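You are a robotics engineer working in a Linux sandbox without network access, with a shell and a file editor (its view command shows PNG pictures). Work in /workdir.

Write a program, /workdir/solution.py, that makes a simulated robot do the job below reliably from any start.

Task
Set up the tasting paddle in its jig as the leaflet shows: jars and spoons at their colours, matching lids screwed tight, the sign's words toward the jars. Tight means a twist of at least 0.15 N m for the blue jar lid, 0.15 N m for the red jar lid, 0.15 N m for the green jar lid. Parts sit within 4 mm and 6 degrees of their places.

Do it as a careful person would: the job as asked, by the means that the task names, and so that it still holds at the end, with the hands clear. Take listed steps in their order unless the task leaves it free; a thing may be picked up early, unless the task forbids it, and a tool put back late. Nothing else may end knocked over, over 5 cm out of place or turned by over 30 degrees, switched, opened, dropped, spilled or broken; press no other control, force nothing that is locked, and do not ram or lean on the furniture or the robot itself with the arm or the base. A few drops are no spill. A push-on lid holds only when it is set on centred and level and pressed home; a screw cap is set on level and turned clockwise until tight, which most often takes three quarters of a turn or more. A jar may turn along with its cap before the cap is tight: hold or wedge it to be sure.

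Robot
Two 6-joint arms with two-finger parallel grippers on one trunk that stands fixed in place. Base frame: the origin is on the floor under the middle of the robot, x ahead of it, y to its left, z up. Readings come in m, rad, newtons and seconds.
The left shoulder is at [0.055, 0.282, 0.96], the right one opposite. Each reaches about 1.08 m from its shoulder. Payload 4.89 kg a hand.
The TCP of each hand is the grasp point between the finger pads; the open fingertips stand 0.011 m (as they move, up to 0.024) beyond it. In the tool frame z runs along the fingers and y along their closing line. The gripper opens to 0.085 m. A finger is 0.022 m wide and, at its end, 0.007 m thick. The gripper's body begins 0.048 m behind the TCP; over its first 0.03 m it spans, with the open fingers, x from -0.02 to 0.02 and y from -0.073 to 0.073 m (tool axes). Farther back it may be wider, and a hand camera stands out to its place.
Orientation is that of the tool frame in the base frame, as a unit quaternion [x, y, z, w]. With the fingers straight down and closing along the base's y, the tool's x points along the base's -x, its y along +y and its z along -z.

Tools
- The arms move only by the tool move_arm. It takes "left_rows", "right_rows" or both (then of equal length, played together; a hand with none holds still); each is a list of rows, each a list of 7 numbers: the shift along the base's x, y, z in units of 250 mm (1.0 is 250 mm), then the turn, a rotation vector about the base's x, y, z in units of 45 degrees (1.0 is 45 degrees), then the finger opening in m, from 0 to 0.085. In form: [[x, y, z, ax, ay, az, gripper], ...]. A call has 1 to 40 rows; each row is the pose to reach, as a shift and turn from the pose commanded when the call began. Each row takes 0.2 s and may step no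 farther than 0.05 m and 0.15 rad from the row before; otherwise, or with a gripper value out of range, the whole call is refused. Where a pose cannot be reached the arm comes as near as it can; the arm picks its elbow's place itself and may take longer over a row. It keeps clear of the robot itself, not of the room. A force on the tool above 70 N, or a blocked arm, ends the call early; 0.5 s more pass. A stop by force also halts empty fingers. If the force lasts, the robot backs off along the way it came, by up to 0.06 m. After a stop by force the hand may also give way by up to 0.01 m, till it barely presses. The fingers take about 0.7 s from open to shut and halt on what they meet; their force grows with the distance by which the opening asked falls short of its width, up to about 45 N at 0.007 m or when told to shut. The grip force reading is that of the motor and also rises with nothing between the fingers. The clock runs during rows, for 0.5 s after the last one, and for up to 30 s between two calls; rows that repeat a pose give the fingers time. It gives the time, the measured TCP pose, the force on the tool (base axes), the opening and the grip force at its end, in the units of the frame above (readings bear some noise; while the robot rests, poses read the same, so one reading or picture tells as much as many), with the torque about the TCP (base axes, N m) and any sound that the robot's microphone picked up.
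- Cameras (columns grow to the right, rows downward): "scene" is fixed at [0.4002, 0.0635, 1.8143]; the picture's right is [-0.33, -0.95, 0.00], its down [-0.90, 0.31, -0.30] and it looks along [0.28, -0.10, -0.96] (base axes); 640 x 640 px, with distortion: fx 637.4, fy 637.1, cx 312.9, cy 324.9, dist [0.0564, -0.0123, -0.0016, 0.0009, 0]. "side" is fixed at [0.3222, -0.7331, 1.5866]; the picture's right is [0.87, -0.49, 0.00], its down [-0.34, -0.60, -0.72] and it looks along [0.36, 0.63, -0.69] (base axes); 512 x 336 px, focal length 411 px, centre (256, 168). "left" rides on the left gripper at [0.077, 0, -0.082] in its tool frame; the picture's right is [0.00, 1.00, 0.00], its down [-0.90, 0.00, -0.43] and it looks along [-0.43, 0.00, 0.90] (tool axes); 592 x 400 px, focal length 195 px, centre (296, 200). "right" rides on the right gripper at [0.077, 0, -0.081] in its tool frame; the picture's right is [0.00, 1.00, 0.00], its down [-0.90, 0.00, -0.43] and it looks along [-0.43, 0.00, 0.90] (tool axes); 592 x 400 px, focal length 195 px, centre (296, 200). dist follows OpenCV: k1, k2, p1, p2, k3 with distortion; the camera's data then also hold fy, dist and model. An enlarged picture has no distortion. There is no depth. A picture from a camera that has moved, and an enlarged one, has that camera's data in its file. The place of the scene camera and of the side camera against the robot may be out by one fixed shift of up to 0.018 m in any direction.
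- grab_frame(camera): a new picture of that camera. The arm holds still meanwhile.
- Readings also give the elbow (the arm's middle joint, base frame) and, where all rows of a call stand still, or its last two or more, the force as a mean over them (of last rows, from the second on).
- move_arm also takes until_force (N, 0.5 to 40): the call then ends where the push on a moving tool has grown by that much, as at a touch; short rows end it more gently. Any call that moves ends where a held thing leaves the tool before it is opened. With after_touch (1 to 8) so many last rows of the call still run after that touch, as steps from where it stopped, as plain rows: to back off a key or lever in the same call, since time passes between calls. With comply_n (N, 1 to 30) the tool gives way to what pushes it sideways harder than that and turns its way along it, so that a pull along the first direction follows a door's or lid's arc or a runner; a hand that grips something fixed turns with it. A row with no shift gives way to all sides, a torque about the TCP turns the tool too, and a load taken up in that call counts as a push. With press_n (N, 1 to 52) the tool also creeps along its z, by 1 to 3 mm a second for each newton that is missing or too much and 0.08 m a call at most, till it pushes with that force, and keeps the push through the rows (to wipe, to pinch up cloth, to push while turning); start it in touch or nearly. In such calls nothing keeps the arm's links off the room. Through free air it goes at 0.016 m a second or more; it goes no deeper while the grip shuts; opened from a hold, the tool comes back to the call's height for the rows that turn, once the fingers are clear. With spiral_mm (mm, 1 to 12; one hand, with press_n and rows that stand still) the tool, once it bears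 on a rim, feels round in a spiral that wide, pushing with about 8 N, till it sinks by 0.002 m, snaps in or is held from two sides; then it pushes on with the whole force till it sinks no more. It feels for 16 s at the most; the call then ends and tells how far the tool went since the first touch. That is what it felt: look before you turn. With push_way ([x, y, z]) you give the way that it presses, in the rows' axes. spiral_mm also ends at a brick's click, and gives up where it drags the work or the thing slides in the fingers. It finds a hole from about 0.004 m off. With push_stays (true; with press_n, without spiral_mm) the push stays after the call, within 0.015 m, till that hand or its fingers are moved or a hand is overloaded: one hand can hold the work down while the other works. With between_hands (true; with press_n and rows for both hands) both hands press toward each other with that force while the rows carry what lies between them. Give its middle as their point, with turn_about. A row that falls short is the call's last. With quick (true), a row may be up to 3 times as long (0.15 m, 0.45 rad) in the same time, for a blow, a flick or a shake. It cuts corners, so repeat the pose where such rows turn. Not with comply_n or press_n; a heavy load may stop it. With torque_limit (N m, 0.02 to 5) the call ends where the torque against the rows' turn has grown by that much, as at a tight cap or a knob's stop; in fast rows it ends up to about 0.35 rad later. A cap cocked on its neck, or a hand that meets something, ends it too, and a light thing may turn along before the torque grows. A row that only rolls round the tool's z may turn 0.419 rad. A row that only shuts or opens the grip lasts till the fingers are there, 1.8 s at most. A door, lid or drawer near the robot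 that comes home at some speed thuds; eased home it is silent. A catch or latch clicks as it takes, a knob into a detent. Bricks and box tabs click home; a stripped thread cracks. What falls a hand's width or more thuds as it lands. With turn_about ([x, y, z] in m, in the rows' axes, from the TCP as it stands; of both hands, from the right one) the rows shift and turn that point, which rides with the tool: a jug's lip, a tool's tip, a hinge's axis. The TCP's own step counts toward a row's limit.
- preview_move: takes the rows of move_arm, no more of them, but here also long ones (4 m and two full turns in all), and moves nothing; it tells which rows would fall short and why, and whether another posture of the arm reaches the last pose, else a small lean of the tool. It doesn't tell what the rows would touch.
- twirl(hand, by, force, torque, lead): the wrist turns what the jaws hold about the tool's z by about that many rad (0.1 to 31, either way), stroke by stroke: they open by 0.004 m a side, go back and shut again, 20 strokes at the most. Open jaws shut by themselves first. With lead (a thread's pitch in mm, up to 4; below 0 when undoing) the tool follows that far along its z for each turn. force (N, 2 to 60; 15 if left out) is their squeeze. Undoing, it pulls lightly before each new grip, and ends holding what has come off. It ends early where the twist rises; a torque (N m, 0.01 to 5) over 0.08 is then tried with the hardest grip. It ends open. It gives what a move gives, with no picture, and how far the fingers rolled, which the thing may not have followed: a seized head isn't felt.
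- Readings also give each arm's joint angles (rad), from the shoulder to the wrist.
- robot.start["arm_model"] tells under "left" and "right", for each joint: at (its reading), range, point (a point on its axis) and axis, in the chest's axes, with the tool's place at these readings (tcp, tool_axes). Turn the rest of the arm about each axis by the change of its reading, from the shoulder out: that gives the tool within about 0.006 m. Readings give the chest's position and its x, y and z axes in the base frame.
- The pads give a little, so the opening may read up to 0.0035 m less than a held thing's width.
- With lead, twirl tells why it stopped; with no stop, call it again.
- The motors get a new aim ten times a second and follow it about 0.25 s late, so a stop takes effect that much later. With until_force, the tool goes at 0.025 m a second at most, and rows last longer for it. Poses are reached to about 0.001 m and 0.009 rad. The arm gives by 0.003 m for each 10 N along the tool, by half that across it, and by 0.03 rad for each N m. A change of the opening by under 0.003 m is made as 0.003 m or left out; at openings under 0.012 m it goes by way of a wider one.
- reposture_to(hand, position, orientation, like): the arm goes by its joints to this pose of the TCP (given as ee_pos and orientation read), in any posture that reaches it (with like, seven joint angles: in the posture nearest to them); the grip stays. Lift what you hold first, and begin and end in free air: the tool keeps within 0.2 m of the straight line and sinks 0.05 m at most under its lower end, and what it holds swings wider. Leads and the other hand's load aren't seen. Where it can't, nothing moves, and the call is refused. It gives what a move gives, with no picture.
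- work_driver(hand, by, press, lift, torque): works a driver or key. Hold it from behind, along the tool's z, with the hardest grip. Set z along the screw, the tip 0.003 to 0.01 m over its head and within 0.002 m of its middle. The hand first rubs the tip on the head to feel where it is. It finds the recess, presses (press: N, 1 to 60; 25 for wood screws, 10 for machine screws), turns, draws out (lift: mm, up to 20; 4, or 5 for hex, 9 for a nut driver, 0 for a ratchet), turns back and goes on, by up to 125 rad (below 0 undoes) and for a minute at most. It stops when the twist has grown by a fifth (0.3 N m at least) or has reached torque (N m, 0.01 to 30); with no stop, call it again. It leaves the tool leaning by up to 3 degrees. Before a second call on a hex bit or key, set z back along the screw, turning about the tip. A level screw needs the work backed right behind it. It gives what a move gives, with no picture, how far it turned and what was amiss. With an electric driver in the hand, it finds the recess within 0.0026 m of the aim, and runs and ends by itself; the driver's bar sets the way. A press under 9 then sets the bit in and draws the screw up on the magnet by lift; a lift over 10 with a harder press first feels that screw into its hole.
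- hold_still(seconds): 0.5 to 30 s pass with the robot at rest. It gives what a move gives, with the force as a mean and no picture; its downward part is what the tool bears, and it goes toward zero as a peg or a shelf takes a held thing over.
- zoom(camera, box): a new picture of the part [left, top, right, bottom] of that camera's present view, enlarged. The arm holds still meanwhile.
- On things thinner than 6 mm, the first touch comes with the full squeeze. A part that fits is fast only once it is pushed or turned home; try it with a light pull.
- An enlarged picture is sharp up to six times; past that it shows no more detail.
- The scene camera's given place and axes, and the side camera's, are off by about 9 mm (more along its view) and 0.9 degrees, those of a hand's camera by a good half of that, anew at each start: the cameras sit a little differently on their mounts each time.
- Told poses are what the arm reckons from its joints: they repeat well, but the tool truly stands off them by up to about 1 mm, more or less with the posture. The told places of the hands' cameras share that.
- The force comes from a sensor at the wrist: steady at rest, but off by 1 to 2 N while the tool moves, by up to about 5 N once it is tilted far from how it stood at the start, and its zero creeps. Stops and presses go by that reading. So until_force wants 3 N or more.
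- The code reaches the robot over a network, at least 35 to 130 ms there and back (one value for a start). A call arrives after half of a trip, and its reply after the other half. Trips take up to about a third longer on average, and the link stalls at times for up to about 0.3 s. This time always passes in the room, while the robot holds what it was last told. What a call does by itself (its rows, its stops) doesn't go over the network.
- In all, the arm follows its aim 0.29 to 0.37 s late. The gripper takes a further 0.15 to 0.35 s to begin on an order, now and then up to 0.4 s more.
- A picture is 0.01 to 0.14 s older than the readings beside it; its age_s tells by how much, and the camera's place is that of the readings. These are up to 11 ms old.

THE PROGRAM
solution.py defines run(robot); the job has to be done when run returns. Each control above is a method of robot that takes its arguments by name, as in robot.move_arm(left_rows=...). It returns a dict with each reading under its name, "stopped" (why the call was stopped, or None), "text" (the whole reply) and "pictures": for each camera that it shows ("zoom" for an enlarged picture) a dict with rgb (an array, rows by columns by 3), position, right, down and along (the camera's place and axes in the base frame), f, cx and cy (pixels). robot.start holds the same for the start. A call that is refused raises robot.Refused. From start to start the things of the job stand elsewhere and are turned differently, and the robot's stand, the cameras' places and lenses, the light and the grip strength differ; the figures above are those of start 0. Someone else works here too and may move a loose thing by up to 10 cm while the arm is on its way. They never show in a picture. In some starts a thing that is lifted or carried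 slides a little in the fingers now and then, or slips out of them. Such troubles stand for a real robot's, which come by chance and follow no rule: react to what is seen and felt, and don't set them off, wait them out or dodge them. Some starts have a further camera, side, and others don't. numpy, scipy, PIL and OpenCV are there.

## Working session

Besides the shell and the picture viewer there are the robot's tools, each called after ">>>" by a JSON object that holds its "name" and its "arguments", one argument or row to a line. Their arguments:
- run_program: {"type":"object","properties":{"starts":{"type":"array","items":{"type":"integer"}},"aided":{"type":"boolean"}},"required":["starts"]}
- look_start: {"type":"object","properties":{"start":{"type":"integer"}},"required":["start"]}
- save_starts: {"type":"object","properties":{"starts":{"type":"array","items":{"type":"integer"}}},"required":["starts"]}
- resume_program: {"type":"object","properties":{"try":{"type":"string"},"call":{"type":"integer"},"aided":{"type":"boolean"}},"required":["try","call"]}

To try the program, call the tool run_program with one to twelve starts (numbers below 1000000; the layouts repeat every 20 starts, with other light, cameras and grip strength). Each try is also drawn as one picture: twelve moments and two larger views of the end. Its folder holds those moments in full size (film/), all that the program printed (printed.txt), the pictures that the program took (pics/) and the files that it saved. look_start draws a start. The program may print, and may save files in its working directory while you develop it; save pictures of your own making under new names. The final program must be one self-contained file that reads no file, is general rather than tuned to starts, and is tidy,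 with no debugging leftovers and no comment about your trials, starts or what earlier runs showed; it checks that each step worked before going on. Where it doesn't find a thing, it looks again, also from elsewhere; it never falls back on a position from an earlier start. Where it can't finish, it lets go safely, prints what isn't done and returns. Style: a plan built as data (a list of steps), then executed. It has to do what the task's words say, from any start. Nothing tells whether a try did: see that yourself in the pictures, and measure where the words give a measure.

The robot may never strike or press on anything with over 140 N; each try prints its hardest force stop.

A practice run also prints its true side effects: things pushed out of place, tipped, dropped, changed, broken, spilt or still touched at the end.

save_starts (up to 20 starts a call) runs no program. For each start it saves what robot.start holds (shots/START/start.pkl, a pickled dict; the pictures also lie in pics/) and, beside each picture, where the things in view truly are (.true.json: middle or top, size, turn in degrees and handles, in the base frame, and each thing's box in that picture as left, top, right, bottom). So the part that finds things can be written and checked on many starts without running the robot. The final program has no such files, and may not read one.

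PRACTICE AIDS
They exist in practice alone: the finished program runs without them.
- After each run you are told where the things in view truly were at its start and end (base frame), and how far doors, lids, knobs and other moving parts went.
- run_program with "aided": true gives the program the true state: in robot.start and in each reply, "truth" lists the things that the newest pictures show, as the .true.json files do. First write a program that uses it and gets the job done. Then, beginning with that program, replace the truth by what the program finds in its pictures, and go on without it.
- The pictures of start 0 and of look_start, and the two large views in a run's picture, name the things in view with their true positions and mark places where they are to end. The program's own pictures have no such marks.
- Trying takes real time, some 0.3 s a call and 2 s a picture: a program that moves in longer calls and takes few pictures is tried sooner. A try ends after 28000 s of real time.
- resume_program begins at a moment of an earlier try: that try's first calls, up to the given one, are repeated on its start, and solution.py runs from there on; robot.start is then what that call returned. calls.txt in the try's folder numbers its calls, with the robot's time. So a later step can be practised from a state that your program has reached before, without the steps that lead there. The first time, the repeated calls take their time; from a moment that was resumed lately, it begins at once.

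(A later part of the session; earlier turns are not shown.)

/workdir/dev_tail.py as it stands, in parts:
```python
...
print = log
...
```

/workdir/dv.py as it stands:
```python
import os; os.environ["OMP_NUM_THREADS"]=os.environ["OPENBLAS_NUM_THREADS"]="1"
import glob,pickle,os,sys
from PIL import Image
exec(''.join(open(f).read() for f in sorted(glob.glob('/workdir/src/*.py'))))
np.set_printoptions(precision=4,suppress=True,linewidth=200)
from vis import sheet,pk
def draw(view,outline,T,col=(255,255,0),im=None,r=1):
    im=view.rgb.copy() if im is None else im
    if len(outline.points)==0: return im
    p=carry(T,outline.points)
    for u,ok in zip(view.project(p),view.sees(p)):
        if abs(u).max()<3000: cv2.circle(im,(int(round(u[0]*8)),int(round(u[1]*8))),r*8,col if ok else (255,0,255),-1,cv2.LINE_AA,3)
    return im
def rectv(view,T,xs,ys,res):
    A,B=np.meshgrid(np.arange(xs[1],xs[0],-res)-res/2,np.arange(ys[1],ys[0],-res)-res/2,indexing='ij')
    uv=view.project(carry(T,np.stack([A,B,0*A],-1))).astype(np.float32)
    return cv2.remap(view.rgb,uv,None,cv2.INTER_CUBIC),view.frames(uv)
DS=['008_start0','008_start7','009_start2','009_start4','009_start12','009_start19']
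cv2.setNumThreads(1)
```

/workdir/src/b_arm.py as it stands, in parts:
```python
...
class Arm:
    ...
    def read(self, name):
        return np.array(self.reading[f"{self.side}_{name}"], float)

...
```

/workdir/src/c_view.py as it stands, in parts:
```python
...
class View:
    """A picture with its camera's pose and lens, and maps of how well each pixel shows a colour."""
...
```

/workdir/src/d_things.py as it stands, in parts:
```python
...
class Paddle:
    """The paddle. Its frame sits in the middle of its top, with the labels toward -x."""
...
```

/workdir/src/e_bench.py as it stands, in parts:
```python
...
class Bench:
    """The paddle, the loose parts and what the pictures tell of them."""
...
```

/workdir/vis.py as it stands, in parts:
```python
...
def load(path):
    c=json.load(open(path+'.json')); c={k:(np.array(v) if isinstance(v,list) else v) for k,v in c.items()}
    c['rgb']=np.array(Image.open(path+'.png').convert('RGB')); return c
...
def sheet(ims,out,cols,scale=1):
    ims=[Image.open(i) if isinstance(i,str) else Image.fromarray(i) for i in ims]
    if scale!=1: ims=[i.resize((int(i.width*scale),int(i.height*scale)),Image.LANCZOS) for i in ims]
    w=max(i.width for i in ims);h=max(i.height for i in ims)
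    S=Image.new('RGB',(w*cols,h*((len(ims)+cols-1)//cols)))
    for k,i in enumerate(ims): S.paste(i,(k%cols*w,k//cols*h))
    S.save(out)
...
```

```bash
            return np.inf, None
        best = np.inf, None
        for rank, margin in enumerate(margins):
            points = hand_points(round(1000 * (width + 2 * margin)))
            gap, joints = self.room(arm, tool, obstacles, np.vstack([points, points[::3] - Z * APPROACH / 2]))
            if gap > 0.001 and arm.solve(shift(z=APPROACH) @ tool) is not None:
                cost = (rank + 0.3 * abs(yaw) + 4 * max(0.0, 0.75 - joints[3]) + 400 * max(0.0, 0.005 - gap))
                best = min(best, (cost, width + 2 * margin))
                if gap > 0.005:
                    break
        return best

    def route(self, part, preferred=None):
        """The arm, grasp, width, opening and target of a part's next move, and whether that leads to its seat."""
        seat = part.seat(self.bench.paddle)
        obstacles = self.bench.obstacles(part)
        for direct in (True, False):
            best, choice = np.inf, None
            for target, arm in product([seat] if direct else self.free_spots(part)[:2], self.arms):
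                for width, cost, grasps in part.grasps():
                    cost += 0 if preferred in (None, arm) else 3
                    if cost >= best or direct and isinstance(part, Lid) and tilt_of(grasps[0] @ pointing()) > 0.01:
                        continue
                    taking, opening, grasp = min(((*self.rate(arm, part.pose @ each, width, obstacles, (0.009, 0.005)), each)
                                                  for each in grasps), key=lambda entry: entry[0])
                    if cost + taking >= best:
                        continue
                    leaving, turned = min(((self.rate(arm, each @ grasp, width, obstacles, (0.005,))[0], each)
                                           for each in (target @ turn(Z * angle) for angle in part.turns)),
                                          key=lambda entry: entry[0])
                    if cost + taking + leaving < best:
                        best, choice = cost + taking + leaving, (arm, grasp, width, opening, turned, direct)
            if choice:
                return choice
        raise Trouble("there is no way to take it")

    def free_spots(self, part):
        """Places on the board in front of the paddle where a part can stand, the best first."""
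        if part.holder is not None:
            return []
        others = Solids(self.bench.bodies(part))
        row = self.bench.paddle.rows[part.colour]
        spots = [self.bench.paddle.pose @ shift(-0.135, y, BOARD + part.half_height)
                 for y in sorted(np.linspace(-0.15, 0.15, 7), key=lambda y: abs(y - row / 2))]
        return [spot for spot in spots if others.gap(carry(spot, part.points)) > 0.025
                and length(spot[:3, 3] - part.pose[:3, 3]) > 0.03]

    # ---- taking and leaving

    def pick(self, arm, part, grasp, width, opening):
        self.park(self.other(arm))
        tool = part.pose @ grasp
        arm.set_grip(opening)
        self.travel(arm, tool @ shift(z=-APPROACH))
        self.last_look(arm, part)
        if arm.go(tool, step=0.006, until_force=6):
            arm.go(tool @ shift(z=-APPROACH), step=0.015)
            raise Trouble("the fingers met something on the way down")
        arm.set_grip(0.0)
        if abs(arm.opening - width) > min(0.005, 0.6 * width):
            arm.set_grip(opening)
            arm.go(tool @ shift(z=-APPROACH), step=0.015)
            raise Trouble("the fingers did not close on it")
        up = part.pose[:3, 2] if tilt_of(part.pose) < 10 * DEG else Z
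        arm.load, part.pose = (part, inverse(grasp)), None
        arm.go(pose(up * (0.015 + part.sink)) @ tool, step=0.008)
        self.check_load(arm)

    def last_look(self, arm, part):
        """Make sure that a part still lies under the hand."""
        view = arm.look(part.pose[:3, 3], part.half_height + 0.025)
        self.bench.screen([view], part)
        if self.bench.shown(part, view, part.pose) > 0.3:
            where, (share,) = fit_pose(part, [view], part.pose, [0.002] * 3 + [0.03] * 3, REACHES)
            if share < 0.4 or length((where - part.pose)[:2, 3]) > 0.005:
                raise Trouble("it was moved")

    @staticmethod
    def check_load(arm):
        part = arm.load[0]
        if arm.opening < 0.4 * part.width:
            arm.load = None
            raise Trouble("it slipped out of the fingers")

    def release(self, arm):
        """Open the fingers and draw back, leaving the part where it is."""
        part, held = arm.load
        part.pose, arm.load = part.tidy(arm.goal @ held), None
        arm.set_grip(min(WIDE_OPEN, arm.opening + 0.011))
        arm.go(arm.goal @ shift(z=-APPROACH), step=0.012)

    def put_down(self, arm, spot):
        """Stand the held part on the board."""
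        part, held = arm.load
        self.travel(arm, shift(z=0.02) @ spot @ inverse(held))
        self.check_load(arm)
        arm.go(shift(z=-0.008) @ spot @ inverse(held), step=0.003, until_force=4)
        self.release(arm)

    def let_go(self):
        """After a trouble: set down what a hand still holds, and take the hands away."""
        for arm in self.arms:
            if arm.load is not None and arm.opening < 0.4 * arm.load[0].width:
                arm.load = None
            if arm.load is not None:
                arm.go(shift(z=-0.15) @ arm.goal, step=0.004, until_force=4)
                self.release(arm)

    # ---- seating

    def watch(self, arm, point):
        """Bring the other hand's camera to look at a point under this hand."""
        witness = self.other(arm)
        ways = [-witness.sign * way for way in (0, 15, 30, -15, 45, 60)]
        for distance in (0.4, 0.47, 0.55):
            for _, tool in self.viewpoints(witness, point, ways, (55, 48, 40), distance):
                self.travel(witness, tool)
                return witness
        return None

    def measure_load(self, arm, witness):
        """Find how the part sits in the fingers, measured against the paddle."""
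        part, held = arm.load
        where = arm.goal @ held
        middle = carry(where, -Z * min(part.half_height, 0.035))
        views = [arm.look(middle, 0.075)]
        if witness is not None:
            views.append(witness.look(middle, 0.075))
            views[1].hands += [carry(arm.goal, piece) for piece in hand_pieces(arm.opening)]
        for view in views:
            hands = view.hands
            view.hands = hands + part.bodies(where)
            self.bench.anchor(view)
            view.hands = hands
        self.bench.screen(views, part)
        views = [view for view in views if self.bench.shown(part, view, where) > 0.2]
        if not views:
            return
        frame = pose(where[:3, 3], arm.goal[:3, :3])
        steps = np.arange(-7, 8) * 0.002
        shifts = box(steps, (0,), steps) @ frame[:3, :3].T
        ranked = []
        for angle in np.arange(-6, 7) * 4 * DEG:
            guess = frame @ turn(Y * angle) @ inverse(frame) @ where
            scores = sum(contrast(view, part, guess, shifts) for view in views)
            ranked.append((scores.max() - 0.3 * abs(angle), pose(shifts[scores.argmax()]) @ guess))
        ranked.sort(key=lambda entry: -entry[0])
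        fits = [fit_pose(part, views, guess, (0.004, 0.002, 0.004, 0.015, 0.06, 0.01), REACHES, pose(guess[:3, 3], frame[:3, :3]))
                for guess in [where] + [guess for _, guess in ranked[:2]]]
        where, shares = max(fits, key=lambda fit: sum(fit[1]))
        if np.mean(shares) > 0.5:
            arm.load = part, inverse(arm.goal) @ where

    def insert(self, arm, seat):
        """Line the held part up over its seat and lower it in."""
        part = arm.load[0]
        hover = shift(z=part.sink + HOVER + (0.008 if isinstance(part, Lid) else 0))
        self.travel(arm, hover @ seat @ inverse(arm.load[1]))
        self.check_load(arm)
        witness = self.watch(arm, carry(hover @ seat, -Z * part.half_height))
        for _ in range(3):
            self.measure_load(arm, witness)
            if len(part.turns) > 1:
                seat = seat @ turn(Z * yaw_of(inverse(seat) @ arm.goal @ arm.load[1]))
            tool = hover @ seat @ inverse(arm.load[1])
            change = inverse(arm.goal) @ tool
            arm.go(tool, step=0.004)
            self.check_load(arm)
            if length(change[:3, 3]) < 0.004 and length(rotation_vector(change)) < 3 * DEG:
                break
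        self.park(self.other(arm))

        def left_to_go():
            return (arm.measured @ arm.load[1])[2, 3] - seat[2, 3]

        arm.go(shift(z=-0.004) @ seat @ inverse(arm.load[1]), step=0.0025, until_force=5)
        self.check_load(arm)
        if left_to_go() > 0.004:
            arm.play([arm.goal] * 4, press_n=8, spiral_mm=3, push_way=[0, 0, -1])
            self.check_load(arm)
        if left_to_go() > 0.004:
            raise Trouble("it did not go into its seat")

    def screw(self, arm):
        """Run the lid down under a light push, then wedge the jar against its recess and tighten."""
        part, held = arm.load
        middle = (arm.goal @ held)[:3, 3]

        def at(yaw, wedge=0.0):
            return pose((*middle[:2], arm.goal[2, 3])) @ pointing(yaw) @ shift(y=wedge)

        def regrip(yaw):
            arm.set_grip(part.width + 0.011)
            arm.go(at(yaw_of(arm.goal @ pointing())), step=0.004)
            arm.go(at(yaw))
            arm.set_grip(0.0)

        turned = 0.0
        while turned < 370 * DEG:
            if turned:
                regrip(100 * DEG)
            yaw = yaw_of(arm.goal @ pointing())
            stroke = min(yaw + 100 * DEG, 375 * DEG - turned)
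            axis, start = pose(middle), arm.goal
            angles = np.linspace(0, stroke, int(stroke / 0.12) + 2)
            arm.play([axis @ turn(-Z * angle) @ inverse(axis) @ start for angle in angles], press_n=8)
            self.check_load(arm)
            turned += max(stroke, 0.01)
        for _ in range(3):
            regrip(60 * DEG)
            rest = arm.read("ft_force"), arm.read("wrist_torque")
            wedge = 0.0
            for yaw in np.arange(60, -61, -20) * DEG:
                print("DEV", round(yaw / DEG), wedge, arm.read("ft_force"), arm.read("wrist_torque"), arm.measured[:3, 3], arm.opening, arm.reading["stopped"], arm.reading.get("sound"))
                wedge = 0.007
                arm.go(at(yaw, wedge), step=0.002)
            print("DEV", wedge, arm.read("ft_force"), arm.read("wrist_torque"))
            arm.go(at(yaw), step=0.002)
            break

    def confirm(self, arm, part):
        """Look whether a part sits in its seat."""
        seat = part.seat(self.bench.paddle) @ shift(z=-0.004 if isinstance(part, Lid) else 0)
        part.pose = seat
        views = self.look_twice(arm, seat[:3, 3], 0.08, 0.28, 0, part)
        for view in views:
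            self.bench.anchor(view)
        self.bench.screen(views, part)
        where, shares = fit_pose(part, views, seat, [0.003] * 3 + [0.05] * 3, REACHES)
        print("DEV confirm", part.name, ((where - seat)[:3, 3] * 1e3).round(1), round(tilt_of(where) / DEG, 1), np.round(shares, 2))
        part.seated = np.mean(shares) > 0.5 and length((where - seat)[:3, 3]) < 0.004 and tilt_of(where) < 5 * DEG
        if not part.seated:
            raise Trouble("it does not sit in its seat")

    def clear_hands(self):
        for arm in self.arms:
            self.park(arm)
EOF
cat > src/h_plan.py <<'EOF'


# ---------------------------------------------------------------- the plan

# What to call a step, the Job's method, its arguments, and the steps that it needs.
PLAN = [("find the paddle", Job.find_paddle, (), ()),
        ("find the parts", Job.survey, (), ("find the paddle",)),
        *[(f"{colour} jar", Job.install, (f"{colour} jar",), ("find the parts",)) for colour in ("blue", "red", "green")],
        *[(f"{colour} lid", Job.install, (f"{colour} lid",), (f"{colour} jar",)) for colour in ("blue", "red", "green")],
        *[(f"{colour} spoon", Job.install, (f"{colour} spoon",), ("find the parts",)) for colour in ("blue", "red", "green")],
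        ("sign", Job.install, ("sign",), ("find the parts",)),
        ("clear the hands", Job.clear_hands, (), ())]


def run(robot):
    job, undone = Job(robot), {}
    for name, action, arguments, needs in PLAN:
        if any(need in undone for need in needs):
            undone[name] = "an earlier step failed"
            continue
        try:
            action(job, *arguments)
        except (Trouble, robot.Refused) as trouble:
            undone[name] = trouble
    for name, reason in undone.items():
        print(f"Not done: {name} ({reason}).")
    if not undone:
        print("The paddle is set up.")
EOF
cat > dev_tail.py <<'EOF'


# ---- development only
import pickle, time, traceback, builtins
np.set_printoptions(precision=4, suppress=True, linewidth=200)
TRUTH, STATE = {}, {"n": 0, "t": 0, "job": None}
TN = {'jar': '%s sample jar', 'lid': '%s jar lid', 'spoon': '%s tasting spoon'}
def tname(p): return 'tasting sign' if p.name == 'sign' else TN[p.name.split()[1]] % p.colour
def log(*a): builtins.print(f"[{STATE['n']} {STATE['t']:.0f}]", *a)
print = log
def mm(v): return (np.asarray(v) * 1e3).round(1)
def err(part, where):
    t = TRUTH.get(tname(part))
    if t is None or where is None: return None if where is None else (where[:3, 3].round(4), round(tilt_of(where) / DEG, 1))
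    return f"{where[:3,3].round(3)} err {mm(where[:3,3]-t['centre'])} tilt {tilt_of(where)/DEG:.1f}/{t['tilt']}"
class Spy:
    def __init__(s, r): s.r, s.start, s.Refused = r, r.start, r.Refused
    def __getattr__(s, k):
        def call(**kw):
            STATE["n"] += 1
            r = getattr(s.r, k)(**kw)
            STATE["t"] = r.get("t", STATE["t"])
            for t in r.get("truth") or []: TRUTH[t["name"]] = t
            if r.get("stopped") or r.get("sound") or "spiral_mm" in kw: log("  !", k, {a: b for a, b in kw.items() if 'rows' not in a}, (r.get("stopped") or '')[:150], r.get("sound") or '', [l for l in r["text"].split("\n") if 'spiral' in l or 'felt' in l or 'touch' in l][:1] if "spiral_mm" in kw else '')
            return r
        return call
def wrap(cls, name, after=None, before=None):
    f = getattr(cls, name)
    def g(self, *a, **k):
        if before: before(self, *a)
        r = f(self, *a, **k)
        if after: after(self, r, *a)
        return r
    setattr(cls, name, g)
def _look(arm, view, *a):
    view.n = STATE["n"]
    ok, jpg = cv2.imencode('.png', view.rgb[..., ::-1])
    b = STATE["job"].bench
    d = {k: v for k, v in view.__dict__.items() if k not in ('rgb', 'maps', 'screen')}
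    d.update(png=jpg.tobytes(), side=arm.side, truth=dict(TRUTH), goals=[a.goal for a in STATE["job"].arms], opens=[a.opening for a in STATE["job"].arms],
             loads=[a.load and (a.load[0].name, a.load[1]) for a in STATE["job"].arms],
             bench=b and dict(paddle=b.paddle.pose, rows=b.paddle.rows, holders=dict(b.holders), parts={n: (p.pose, p.seated) for n, p in b.parts.items()}))
    pickle.dump(d, open(f"v{STATE['n']:03d}.pkl", "wb"))
wrap(Arm, "look", _look)
wrap(Worker, "calibrate", lambda s, r, arm: log("calib", arm.side, r and r.pose[:3, 3], r and round(yaw_of(r.pose) / DEG, 2), mm(arm.mount_error[:3, 3]), arm.white))
wrap(Bench, "settle", lambda s, r, part, where: log("  at", part.name, err(part, where)))
wrap(Job, "route", lambda s, r, part, *a: log("route", part.name, r[0].side, "lean", round(tilt_of(r[1] @ pointing()) / DEG), "pick yaw", round(yaw_of(part.pose @ r[1] @ pointing()) / DEG), "place yaw", round(yaw_of(r[4] @ r[1] @ pointing()) / DEG), "open", round(r[3], 3), "direct" if r[5] else "relay"))
wrap(Job, "watch", lambda s, r, *a: log("  witness", r and r.side, r and r.goal[:3, 3], r and round(yaw_of(r.goal @ pointing()) / DEG)))
def _ml0(s, arm, w): STATE["held"] = arm.load[1]
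def _ml(s, r, arm, w):
    d = arm.load[1] @ inverse(STATE["held"])
    log("  held", arm.load[0].name, "shift", mm(arm.load[1][:3, 3] - STATE["held"][:3, 3]), "rot", (rotation_vector(d) / DEG).round(1), err(arm.load[0], arm.goal @ arm.load[1]), STATE.get("shares"))
wrap(Job, "measure_load", _ml, _ml0)
_fp = fit_pose
def fit_pose(model, views, *a, **k):
    r = _fp(model, views, *a, **k)
    STATE["shares"] = np.round(r[1], 2)
    if isinstance(model, Paddle): STATE.setdefault("anch", []).append(f"{mm((r[0]-a[0])[:3,3])} {r[1][0]:.2f}")
    return r
def _an(s, r, v): log("    anchor", getattr(v, "n", ""), STATE["anch"][-1])
wrap(Bench, "anchor", _an)
wrap(Job, "last_look", lambda s, r, arm, part: log("  last look", STATE.get("shares")))
wrap(Job, "insert", lambda s, r, arm, seat: log("  inserted, left", mm((arm.measured @ arm.load[1])[:3, 3] - seat[:3, 3]), arm.read("ft_force")))
_ji = Job.__init__
def _init(s, robot): _ji(s, robot); STATE["job"] = s
Job.__init__ = _init
_run = run
def run(robot):
    for t in robot.start.get("truth") or []: TRUTH[t["name"]] = t
    t0 = time.time()
    try: _run(Spy(robot))
    except Exception: log(traceback.format_exc())
    log("real", round(time.time() - t0), "cpu", round(time.process_time()))
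EOF
cat > build.sh <<'EOF'
#!/bin/bash
cd /workdir
if [ "$1" = final ]; then cat src/*.py > solution.py; else cat src/*.py dev_tail.py $1 > solution.py; fi
python -c "import ast;ast.parse(open('solution.py').read())" && wc -l solution.py
EOF
chmod +x build.sh; ./build.sh; python -c "
from dv import *
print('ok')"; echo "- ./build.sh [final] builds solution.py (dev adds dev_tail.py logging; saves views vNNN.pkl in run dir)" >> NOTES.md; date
```

```text
1430 solution.py
ok
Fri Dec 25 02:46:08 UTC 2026
```

```bash
cd /workdir && wc -l src/*.py dev_tail.py
```

```text
  125 src/a_geometry.py
  161 src/b_arm.py
  201 src/c_view.py
  220 src/d_things.py
  144 src/e_bench.py
  163 src/f_moves.py
  315 src/g_job.py
   28 src/h_plan.py
   73 dev_tail.py
 1430 total
```

>>> {"name": "run_program", "arguments": {
  "starts": [9],
  "aided": true
}}

```text
start 9: the program ran to its end; ended at 564 s after 201 calls; force stops 0; side effects: none; picture: runs/010_start9/film.png
truly, at the start (base frame, m): blue sample jar middle [0.619, 0.197, 0.773], turned 1.0 degrees; blue tasting spoon middle [0.763, -0.345, 0.798], turned -90.0 degrees; red sample jar middle [0.64, 0.321, 0.773], turned 66.0 degrees; red tasting spoon middle [0.763, -0.225, 0.798], turned -90.0 degrees; green sample jar middle [0.535, 0.185, 0.773], turned -23.0 degrees; green tasting spoon middle [0.763, -0.285, 0.798], turned -90.0 degrees; tasting sign middle [0.783, 0.235, 0.8], turned -90.0 degrees; blue jar lid middle [0.53, -0.254, 0.755], turned -113.0 degrees; red jar lid middle [0.595, -0.413, 0.747], turned 127.0 degrees; green jar lid middle [0.677, -0.209, 0.755], turned 97.0 degrees; tasting board middle [0.675, -0.025, 0.752], turned -90.0 degrees; walnut paddle middle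 [0.71, -0.025, 0.761], turned -90.0 degrees
truly, at the end (base frame, m): blue sample jar middle [0.692, 0.055, 0.783], turned -140.0 degrees; blue tasting spoon middle [0.762, -0.343, 0.797], turned -90.0 degrees; red sample jar middle [0.692, -0.023, 0.783], turned 66.0 degrees; red tasting spoon middle [0.761, -0.223, 0.797], turned -90.0 degrees; green sample jar middle [0.692, -0.1, 0.783], turned -23.0 degrees; green tasting spoon middle [0.761, -0.283, 0.797], turned -90.0 degrees; tasting sign middle [0.779, 0.237, 0.8], turned -90.0 degrees; blue jar lid middle [0.692, 0.055, 0.805], turned 113.0 degrees; red jar lid middle [0.595, -0.413, 0.747], turned 127.0 degrees; green jar lid middle [0.676, -0.208, 0.755], turned 97.0 degrees; walnut paddle middle [0.708, -0.023, 0.761], turned -90.0 degrees; tasting board middle [0.673, -0.024, 0.752], turned -90.0 degrees; tasting leaflet middle [1.004, -0.105, 0.873], turned -97.0 degrees; orange t-shirt middle [0.665, -0.728, 0.768], its own corners (two of the hem, then the upper outer ends) [[0.667, -0.684, 0.742], [0.655, -0.754, 0.741], [0.731, -0.705, 0.751], [0.695, -0.654, 0.741]], the middle of its top edge [0.699, -0.672, 0.754], 19% lying open
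lid left lean 0 pick yaw 0 place yaw 0 open 0.064 direct
[164 462]   last look [0.72]
[169 481]   witness right [ 0.4838 -0.0028  1.0481] 15
[171 481]     anchor 170 [-0.7  0.3  1.4] 0.95
[171 481]     anchor 171 [ 1.3 -0.3 -0.7] 0.98
[171 481]   held blue lid shift [-0.8 -0.   1.5] rot [ 0.1  1.  -0. ] [0.694 0.052 0.83 ] err [-0.4 -1.  -1. ] tilt 1.0/0 [0.95 0.91]
[174 491]   ! move_arm {'until_force': 5} stopped in row 16 (left hand): the force on the tool changed by as much as was asked; the commanded pose now lies on the row's line, as far along as t  
[174 491]   inserted, left [ 0.1  0.3 -1.3] [ 0.2 -0.1  0.4]
[191 544] DEV 60 0.0 [ 2.4 -0.5  1.3] [ 0.   -0.03 -0.01] [0.6921 0.0526 0.8118] 0.0452 None None
[192 546] DEV 40 0.007 [12.4 -7.5 -0.9] [-0.12 -0.37  0.02] [0.6896 0.0541 0.8131] 0.0452 None None
[193 548] DEV 20 0.007 [  8.1 -11.5  -0.6] [-0.39 -0.33  0.12] [0.6893 0.0552 0.8128] 0.0452 None None
[194 550] DEV 0 0.007 [  3.6 -11.2  -0.5] [-0.4  -0.1   0.14] [0.6902 0.0555 0.8123] 0.0452 None None
[195 552] DEV -20 0.007 [ -1.5 -10.2   0.6] [-0.35  0.14  0.13] [0.6908 0.0557 0.8122] 0.0452 None None
[196 554] DEV -40 0.007 [-4.3 -9.6  1.7] [-0.25  0.26  0.05] [0.6916 0.0558 0.8122] 0.0452 None None
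[197 556] DEV -60 0.007 [-9.7 -6.2  3.2] [-0.21  0.3   0.08] [0.6925 0.0551 0.8123] 0.0452 None None
[198 558] DEV 0.007 [-13.   -3.2   4. ] [0.   0.45 0.11]
[201 564] Traceback (most recent call last):
  File "solution.py", line 1428, in run
    try: _run(Spy(robot))
         ~~~~^^^^^^^^^^^^
  File "solution.py", line 1351, in run
    action(job, *arguments)
    ~~~~~~^^^^^^^^^^^^^^^^^
  File "solution.py", line 1056, in install
    if self.attempt(part):
       ~~~~~~~~~~~~^^^^^^
  File "solution.py", line 1081, in attempt
    self.confirm(arm, part)
    ~~~~~~~~~~~~^^^^^^^^^^^
  File "solution.py", line 1321, in confirm
    where, shares = fit_pose(part, views, seat, [0.003] * 3 + [0.05] * 3, REACHES)
                    ~~~~~~~~^^^^^^^^^^^^^^^^^^^^^^^^^^^^^^^^^^^^^^^^^^^^^^^^^^^^^^
  File "solution.py", line 1413, in fit_pose
    r = _fp(model, views, *a, **k)
  File "solution.py", line 725, in fit_pose
    numbers, shares = fit_edges(views, model.outline, placing, spreads, reaches)
                      ~~~~~~~~~^^^^^^^^^^^^^^^^^^^^^^^^^^^^^^^^^^^^^^^^^^^^^^^^^
  File "solution.py", line 478, in fit_edges
    trust = np.concatenate([m["weights"] for m in matches])
ValueError: need at least one array to concatenate

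[201 564] real 919 cpu 75
```

```bash
cd /workdir; cut -c1-220 runs/010_start9/printed.txt | head -75; sed -n 165,202p runs/010_start9/calls.txt | cut -c1-160
```

```text
[20 43] calib left [ 0.7086 -0.0258  0.7754] -0.32 [-2.5  1.3 -9.1] [1.067  0.9937 0.9369]
[33 73] calib right [ 0.7094 -0.0261  0.7736] 0.01 [-0.3 -5.7 -3.7] [1.0468 0.9984 0.9541]
[38 87]   at blue jar [0.617 0.196 0.775] err [-2.2 -0.6  1.6] tilt 2.6/0
[38 87]   at sign [0.78  0.233 0.802] err [-2.6 -1.8  2.3] tilt 1.9/2
[38 87]   at red jar [0.639 0.321 0.774] err [-0.8 -0.3  1.5] tilt 1.9/0
[43 108]   at blue lid [ 0.529 -0.255  0.755] err [-0.8 -1.1  0.3] tilt 1.2/0
[43 108]   at red lid [ 0.593 -0.414  0.749] err [-2.2 -1.3  2.4] tilt 4.6/0
[43 108]   at green lid [ 0.676 -0.21   0.756] err [-0.6 -1.   0.9] tilt 3.4/0
[48 132]   at blue jar [0.618 0.196 0.776] err [-0.7 -1.3  2.8] tilt 1.0/0
[48 132]   at red jar [0.639 0.32  0.775] err [-0.5 -1.1  2.1] tilt 2.2/0
[48 132]   at green jar [0.533 0.185 0.776] err [-1.7 -0.4  3.2] tilt 1.6/0
[53 146]   at blue lid [ 0.529 -0.254  0.756] err [-1.  -0.2  0.8] tilt 1.9/0
[53 146]   at red lid [ 0.593 -0.414  0.749] err [-2.  -1.   2.2] tilt 5.5/0
[53 146]   at green lid [ 0.676 -0.211  0.757] err [-1.4 -1.8  2.5] tilt 5.7/0
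[62 182]   at red jar [0.639 0.32  0.774] err [-1.5 -0.7  1.5] tilt 2.6/0
[67 195]   at red lid [ 0.594 -0.414  0.748] err [-1.  -1.3  1.3] tilt 2.3/0
[72 214]   at sign [0.782 0.234 0.802] err [-0.9 -1.   2.3] tilt 2.2/2
[77 233]   at red spoon [ 0.762 -0.226  0.798] err [-1.1 -0.7  0.4] tilt 0.9/2
[77 233]   at green lid [ 0.676 -0.21   0.757] err [-1.2 -1.2  1.7] tilt 3.9/0
[77 233]   at green spoon [ 0.762 -0.286  0.798] err [-0.7 -0.8  0.5] tilt 0.9/2
[82 252]   at sign [0.783 0.235 0.802] err [ 0.  -0.3  2.4] tilt 2.1/2
[82 252]   at blue jar [0.617 0.196 0.775] err [-1.5 -1.1  2.1] tilt 1.8/0
[82 252]   at red jar [0.639 0.32  0.775] err [-0.9 -0.6  2.2] tilt 2.1/0
[82 252]   at green jar [0.533 0.185 0.775] err [-1.7 -0.4  2.1] tilt 1.0/0
[87 265]   at blue lid [ 0.529 -0.255  0.756] err [-0.6 -1.5  0.6] tilt 1.2/0
[87 265]   at red lid [ 0.592 -0.413  0.751] err [-3.2 -0.4  4.4] tilt 6.9/0
[87 265]   at green lid [ 0.677 -0.21   0.756] err [ 0.1 -1.2  0.7] tilt 3.7/0
[87 265]   at red spoon [ 0.764 -0.226  0.798] err [ 1.1 -1.   0.1] tilt 3.5/2
[87 265]   at green spoon [ 0.76  -0.285  0.799] err [-2.7 -0.4  0.9] tilt 0.2/2
[87 265] route blue jar left lean 0 pick yaw 0 place yaw 0 open 0.062 direct
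[92 281]   at blue jar [0.618 0.196 0.774] err [-0.9 -0.7  0.9] tilt 0.1/0
[92 281] route blue jar left lean 0 pick yaw 0 place yaw 0 open 0.062 direct
[95 287]   last look [0.91]
[100 305]   witness right [0.4767 0.0531 1.0121] 0
[102 305]     anchor 101 [-0.9 -0.3  1.1] 0.93
[102 305]     anchor 102 [ 0.9 -0.1 -0.4] 0.98
[102 305]   held blue jar shift [ 0.1 -0.5  0.7] rot [ 0.1 -0.2  0. ] [0.693 0.052 0.813] err [-1.3 -1.4  0.9] tilt 0.2/0 [0.85 0.77]
[105 316]   ! move_arm {'until_force': 5} stopped in row 19 (left hand): the force on the tool changed by as much as was asked; the commanded pose now lies on the row's line, as far along as t  
[105 316]   inserted, left [ 0.3 -0.1 -0.1] [-0.1 -0.5  0. ]
[111 328]     anchor 109 [-0.1  0.1  1.1] 0.95
[111 328]     anchor 111 [ 0.5  0.5 -0.6] 0.98
[111 328] DEV confirm blue jar [ 0.6  0.6 -0.3] 0.6 [0.72 0.68]
[111 328] route red jar left lean 0 pick yaw 0 place yaw 0 open 0.062 direct
[115 338]   at red jar [0.64  0.32  0.774] err [-0.5 -0.7  0.8] tilt 0.6/0
[115 338] route red jar left lean 0 pick yaw 0 place yaw 0 open 0.062 direct
[118 345]   last look [0.91]
[123 364]   witness right [ 0.4767 -0.0249  1.0121] 0
[125 364]     anchor 124 [-0.8 -0.1  1.8] 0.98
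[125 364]     anchor 125 [ 0.6  0.1 -0.5] 1.00
[125 364]   held red jar shift [0.4 0.5 0.4] rot [ 0.   0.3 -0. ] [ 0.692 -0.025  0.813] err [-1.6 -0.4  1.1] tilt 0.3/1 [0.83 0.83]
[128 375]   ! move_arm {'until_force': 5} stopped in row 18 (left hand): the force on the tool changed by as much as was asked; the commanded pose now lies on the row's line, as far along as t  
[128 375]   inserted, left [-0.3  0.  -0.2] [-0.1 -0.4  0.2]
[134 387]     anchor 132 [-0.3  0.3  0.9] 1.00
[134 387]     anchor 134 [-0.2  0.5 -0.1] 0.96
[134 387] DEV confirm red jar [ 0.3 -0.5  0.3] 1.0 [0.95 0.8 ]
[134 387] route green jar left lean 0 pick yaw 0 place yaw 0 open 0.062 direct
[138 397]   at green jar [0.534 0.184 0.774] err [-0.6 -0.7  0.7] tilt 0.3/0
[138 397] route green jar left lean 0 pick yaw 0 place yaw 0 open 0.062 direct
[141 403]   last look [0.83]
[146 421]   witness right [ 0.4767 -0.1029  1.0121] 0
[148 421]     anchor 147 [-0.5  0.1  1.3] 1.00
[148 421]     anchor 148 [ 0.7  0.1 -0.6] 1.00
[148 421]   held green jar shift [0.2 0.2 0.5] rot [ 0.3 -0.1  0. ] [ 0.693 -0.104  0.813] err [-1.3 -0.7  1. ] tilt 0.4/0 [0.85 0.71]
[151 431]   ! move_arm {'until_force': 5} stopped in row 18 (left hand): the force on the tool changed by as much as was asked; the commanded pose now lies on the row's line, as far along as t  
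[151 431]   inserted, left [0.6 0.6 0.6] [ 0.  -0.4  0.1]
[157 443]     anchor 155 [-0.1  0.6  0.4] 1.00
[157 443]     anchor 157 [-0.4  0.3  0.5] 0.94
[157 443] DEV confirm green jar [0.2 0.4 0.6] 1.3 [0.85 0.8 ]
[157 443] route blue lid left lean 0 pick yaw 0 place yaw 0 open 0.064 direct
[161 452]   at blue lid [ 0.528 -0.254  0.756] err [-1.9 -0.4  1.4] tilt 3.2/0
[161 452] route blue lid left lean 0 pick yaw 0 place yaw 0 open 0.064 direct
[164 462]   last look [0.72]
[169 481]   witness right [ 0.4838 -0.0028  1.0481] 15
[171 481]     anchor 170 [-0.7  0.3  1.4] 0.95
[171 481]     anchor 171 [ 1.3 -0.3 -0.7] 0.98
165 465.2 s move_arm
166 467.5 s move_arm
167 469.3 s move_arm
168 475.9 s move_arm
169 480.7 s move_arm
170 480.9 s zoom
171 481.0 s zoom
172 482.6 s move_arm
173 487.4 s move_arm
174 491.2 s move_arm
175 495.2 s move_arm
176 497.1 s move_arm
177 498.5 s move_arm
178 507.2 s move_arm
179 508.4 s move_arm
180 510.5 s move_arm
181 517.4 s move_arm
182 519.4 s move_arm
183 520.7 s move_arm
184 529.4 s move_arm
185 530.6 s move_arm
186 532.9 s move_arm
187 536.0 s move_arm
188 537.8 s move_arm
189 539.1 s move_arm
190 541.7 s move_arm
191 543.8 s move_arm
192 545.9 s move_arm
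193 547.9 s move_arm
194 549.8 s move_arm
195 551.7 s move_arm
196 553.7 s move_arm
197 555.6 s move_arm
198 557.5 s move_arm
199 559.7 s move_arm
200 561.2 s move_arm
201 563.5 s move_arm
```

View /workdir/runs/010_start9/film.png

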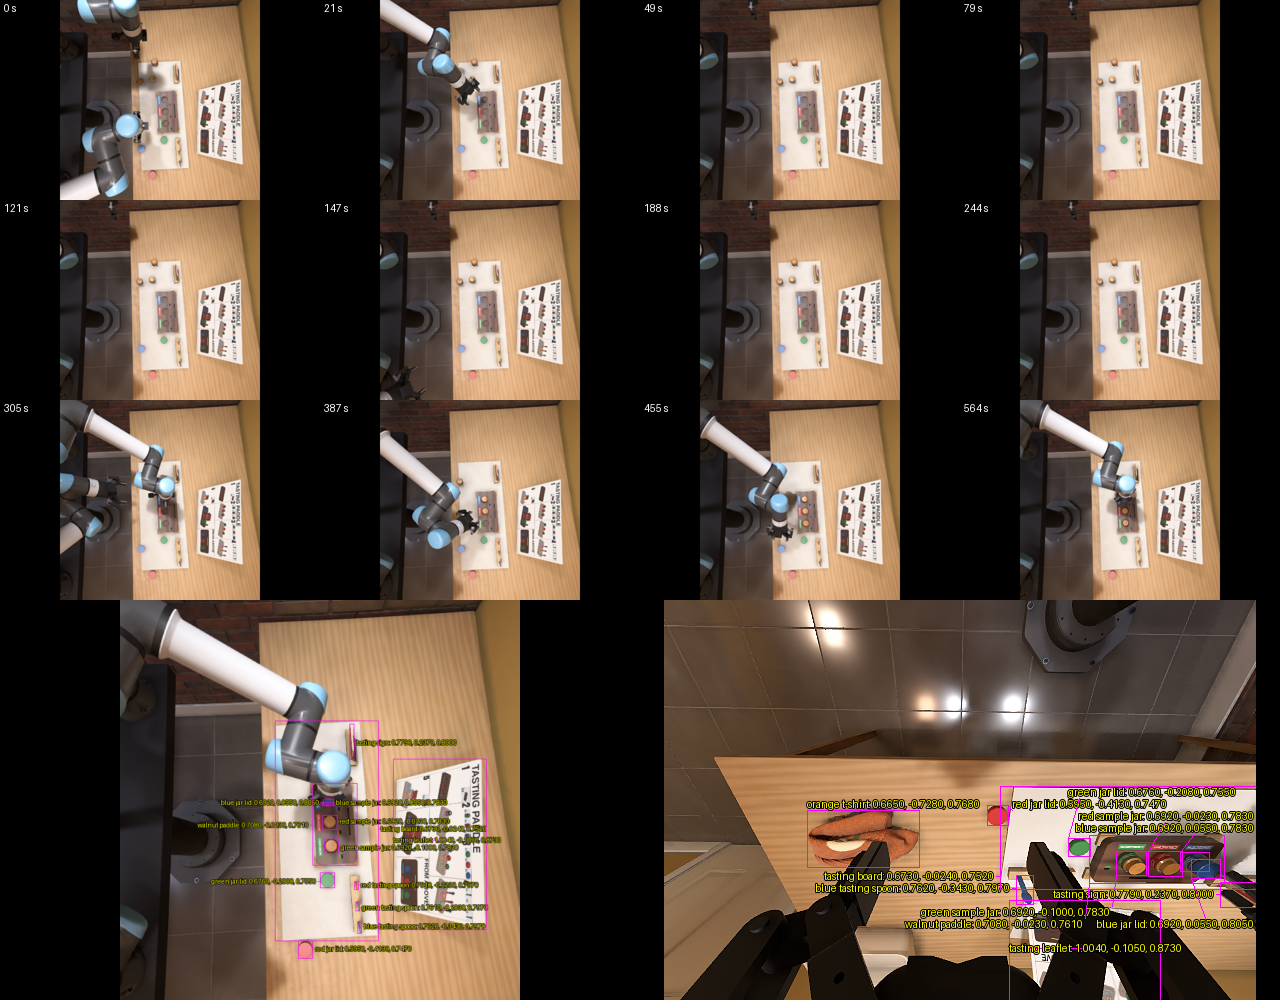

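```bash
cd /workdir && for d in 009_start2 009_start4 009_start12 009_start19; do python - <<EOF
import os,glob,time
f=glob.glob('runs/$d/*.pkl');t=[os.path.getmtime(x) for x in f]
print('$d',time.ctime(min(t)),time.ctime(max(t)),open('runs/$d/calls.txt').read().split('\n')[-2])
EOF
done
cat >> dv.py <<'EOF'
def loadv(path):
    d=pickle.load(open(path,'rb'));v=View.__new__(View);v.__dict__.update(d);v.maps={};v.screen=None
    v.rgb=cv2.imdecode(np.frombuffer(d['png'],np.uint8),1)[...,::-1].copy();return v
def bench_of(v):
    b=v.bench;B=Bench(Paddle(b['paddle'].copy(),list(b['rows'])));B.holders=dict(b['holders'])
    for n,(p,s) in b['parts'].items(): B.parts[n].pose,B.parts[n].seated=p,s
    return B
def vs(run,ns): return [loadv(f'/workdir/runs/{run}/v{n:03d}.pkl') for n in ns]
def vlist(run): return sorted(int(os.path.basename(f)[1:-4]) for f in glob.glob(f'/workdir/runs/{run}/v[0-9]*.pkl'))
def vsheet(run,ns,out='/workdir/tmp/a.png',cols=4,scale=.64):
    ims=[]
    for n,v in zip(ns,vs(run,ns)):
        im=v.rgb.copy();cv2.putText(im,f'{n} {v.side}',(5,24),0,.8,(255,255,0),2);ims.append(im)
    sheet(ims,out,cols,scale)
EOF
python -c "
from dv import *
L=vlist('010_start9');print(L)
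import os
t=[os.path.getmtime(f'runs/010_start9/v{n:03d}.pkl') for n in L];print(np.round(np.array(t)-t[0]))
vsheet('010_start9',[36,38,41,43,75,77,95,101,102,164,170,171])"
```

```text
009_start2 Fri Dec 25 02:18:45 2026 Fri Dec 25 02:22:00 2026 80 183.3 s zoom
009_start4 Fri Dec 25 02:18:46 2026 Fri Dec 25 02:21:27 2026 67 152.7 s move_arm
009_start12 Fri Dec 25 02:18:44 2026 Fri Dec 25 02:21:17 2026 65 145.2 s move_arm
009_start19 Fri Dec 25 02:18:46 2026 Fri Dec 25 02:21:30 2026 67 152.5 s move_arm
[6, 8, 10, 12, 14, 16, 18, 20, 23, 25, 27, 29, 31, 33, 36, 38, 41, 43, 46, 48, 51, 53, 56, 58, 60, 62, 65, 67, 70, 72, 75, 77, 80, 82, 85, 87, 90, 92, 95, 101, 102, 109, 111, 113, 115, 118, 124, 125, 132, 134, 136, 138, 141, 147, 148, 155, 157, 159, 161, 164, 170, 171]
[  0.   4.  10.  16.  24.  28.  34.  39.  57.  63.  68.  73.  80.  85. 100. 108. 135. 142. 175. 182. 198. 204. 227. 234. 258. 263. 276. 282. 306. 312. 337. 342. 368. 374. 388. 394. 413. 420. 430.
 465. 466. 508. 514. 524. 530. 540. 573. 574. 602. 608. 615. 619. 627. 656. 657. 685. 690. 698. 703. 715. 747. 748.]
```

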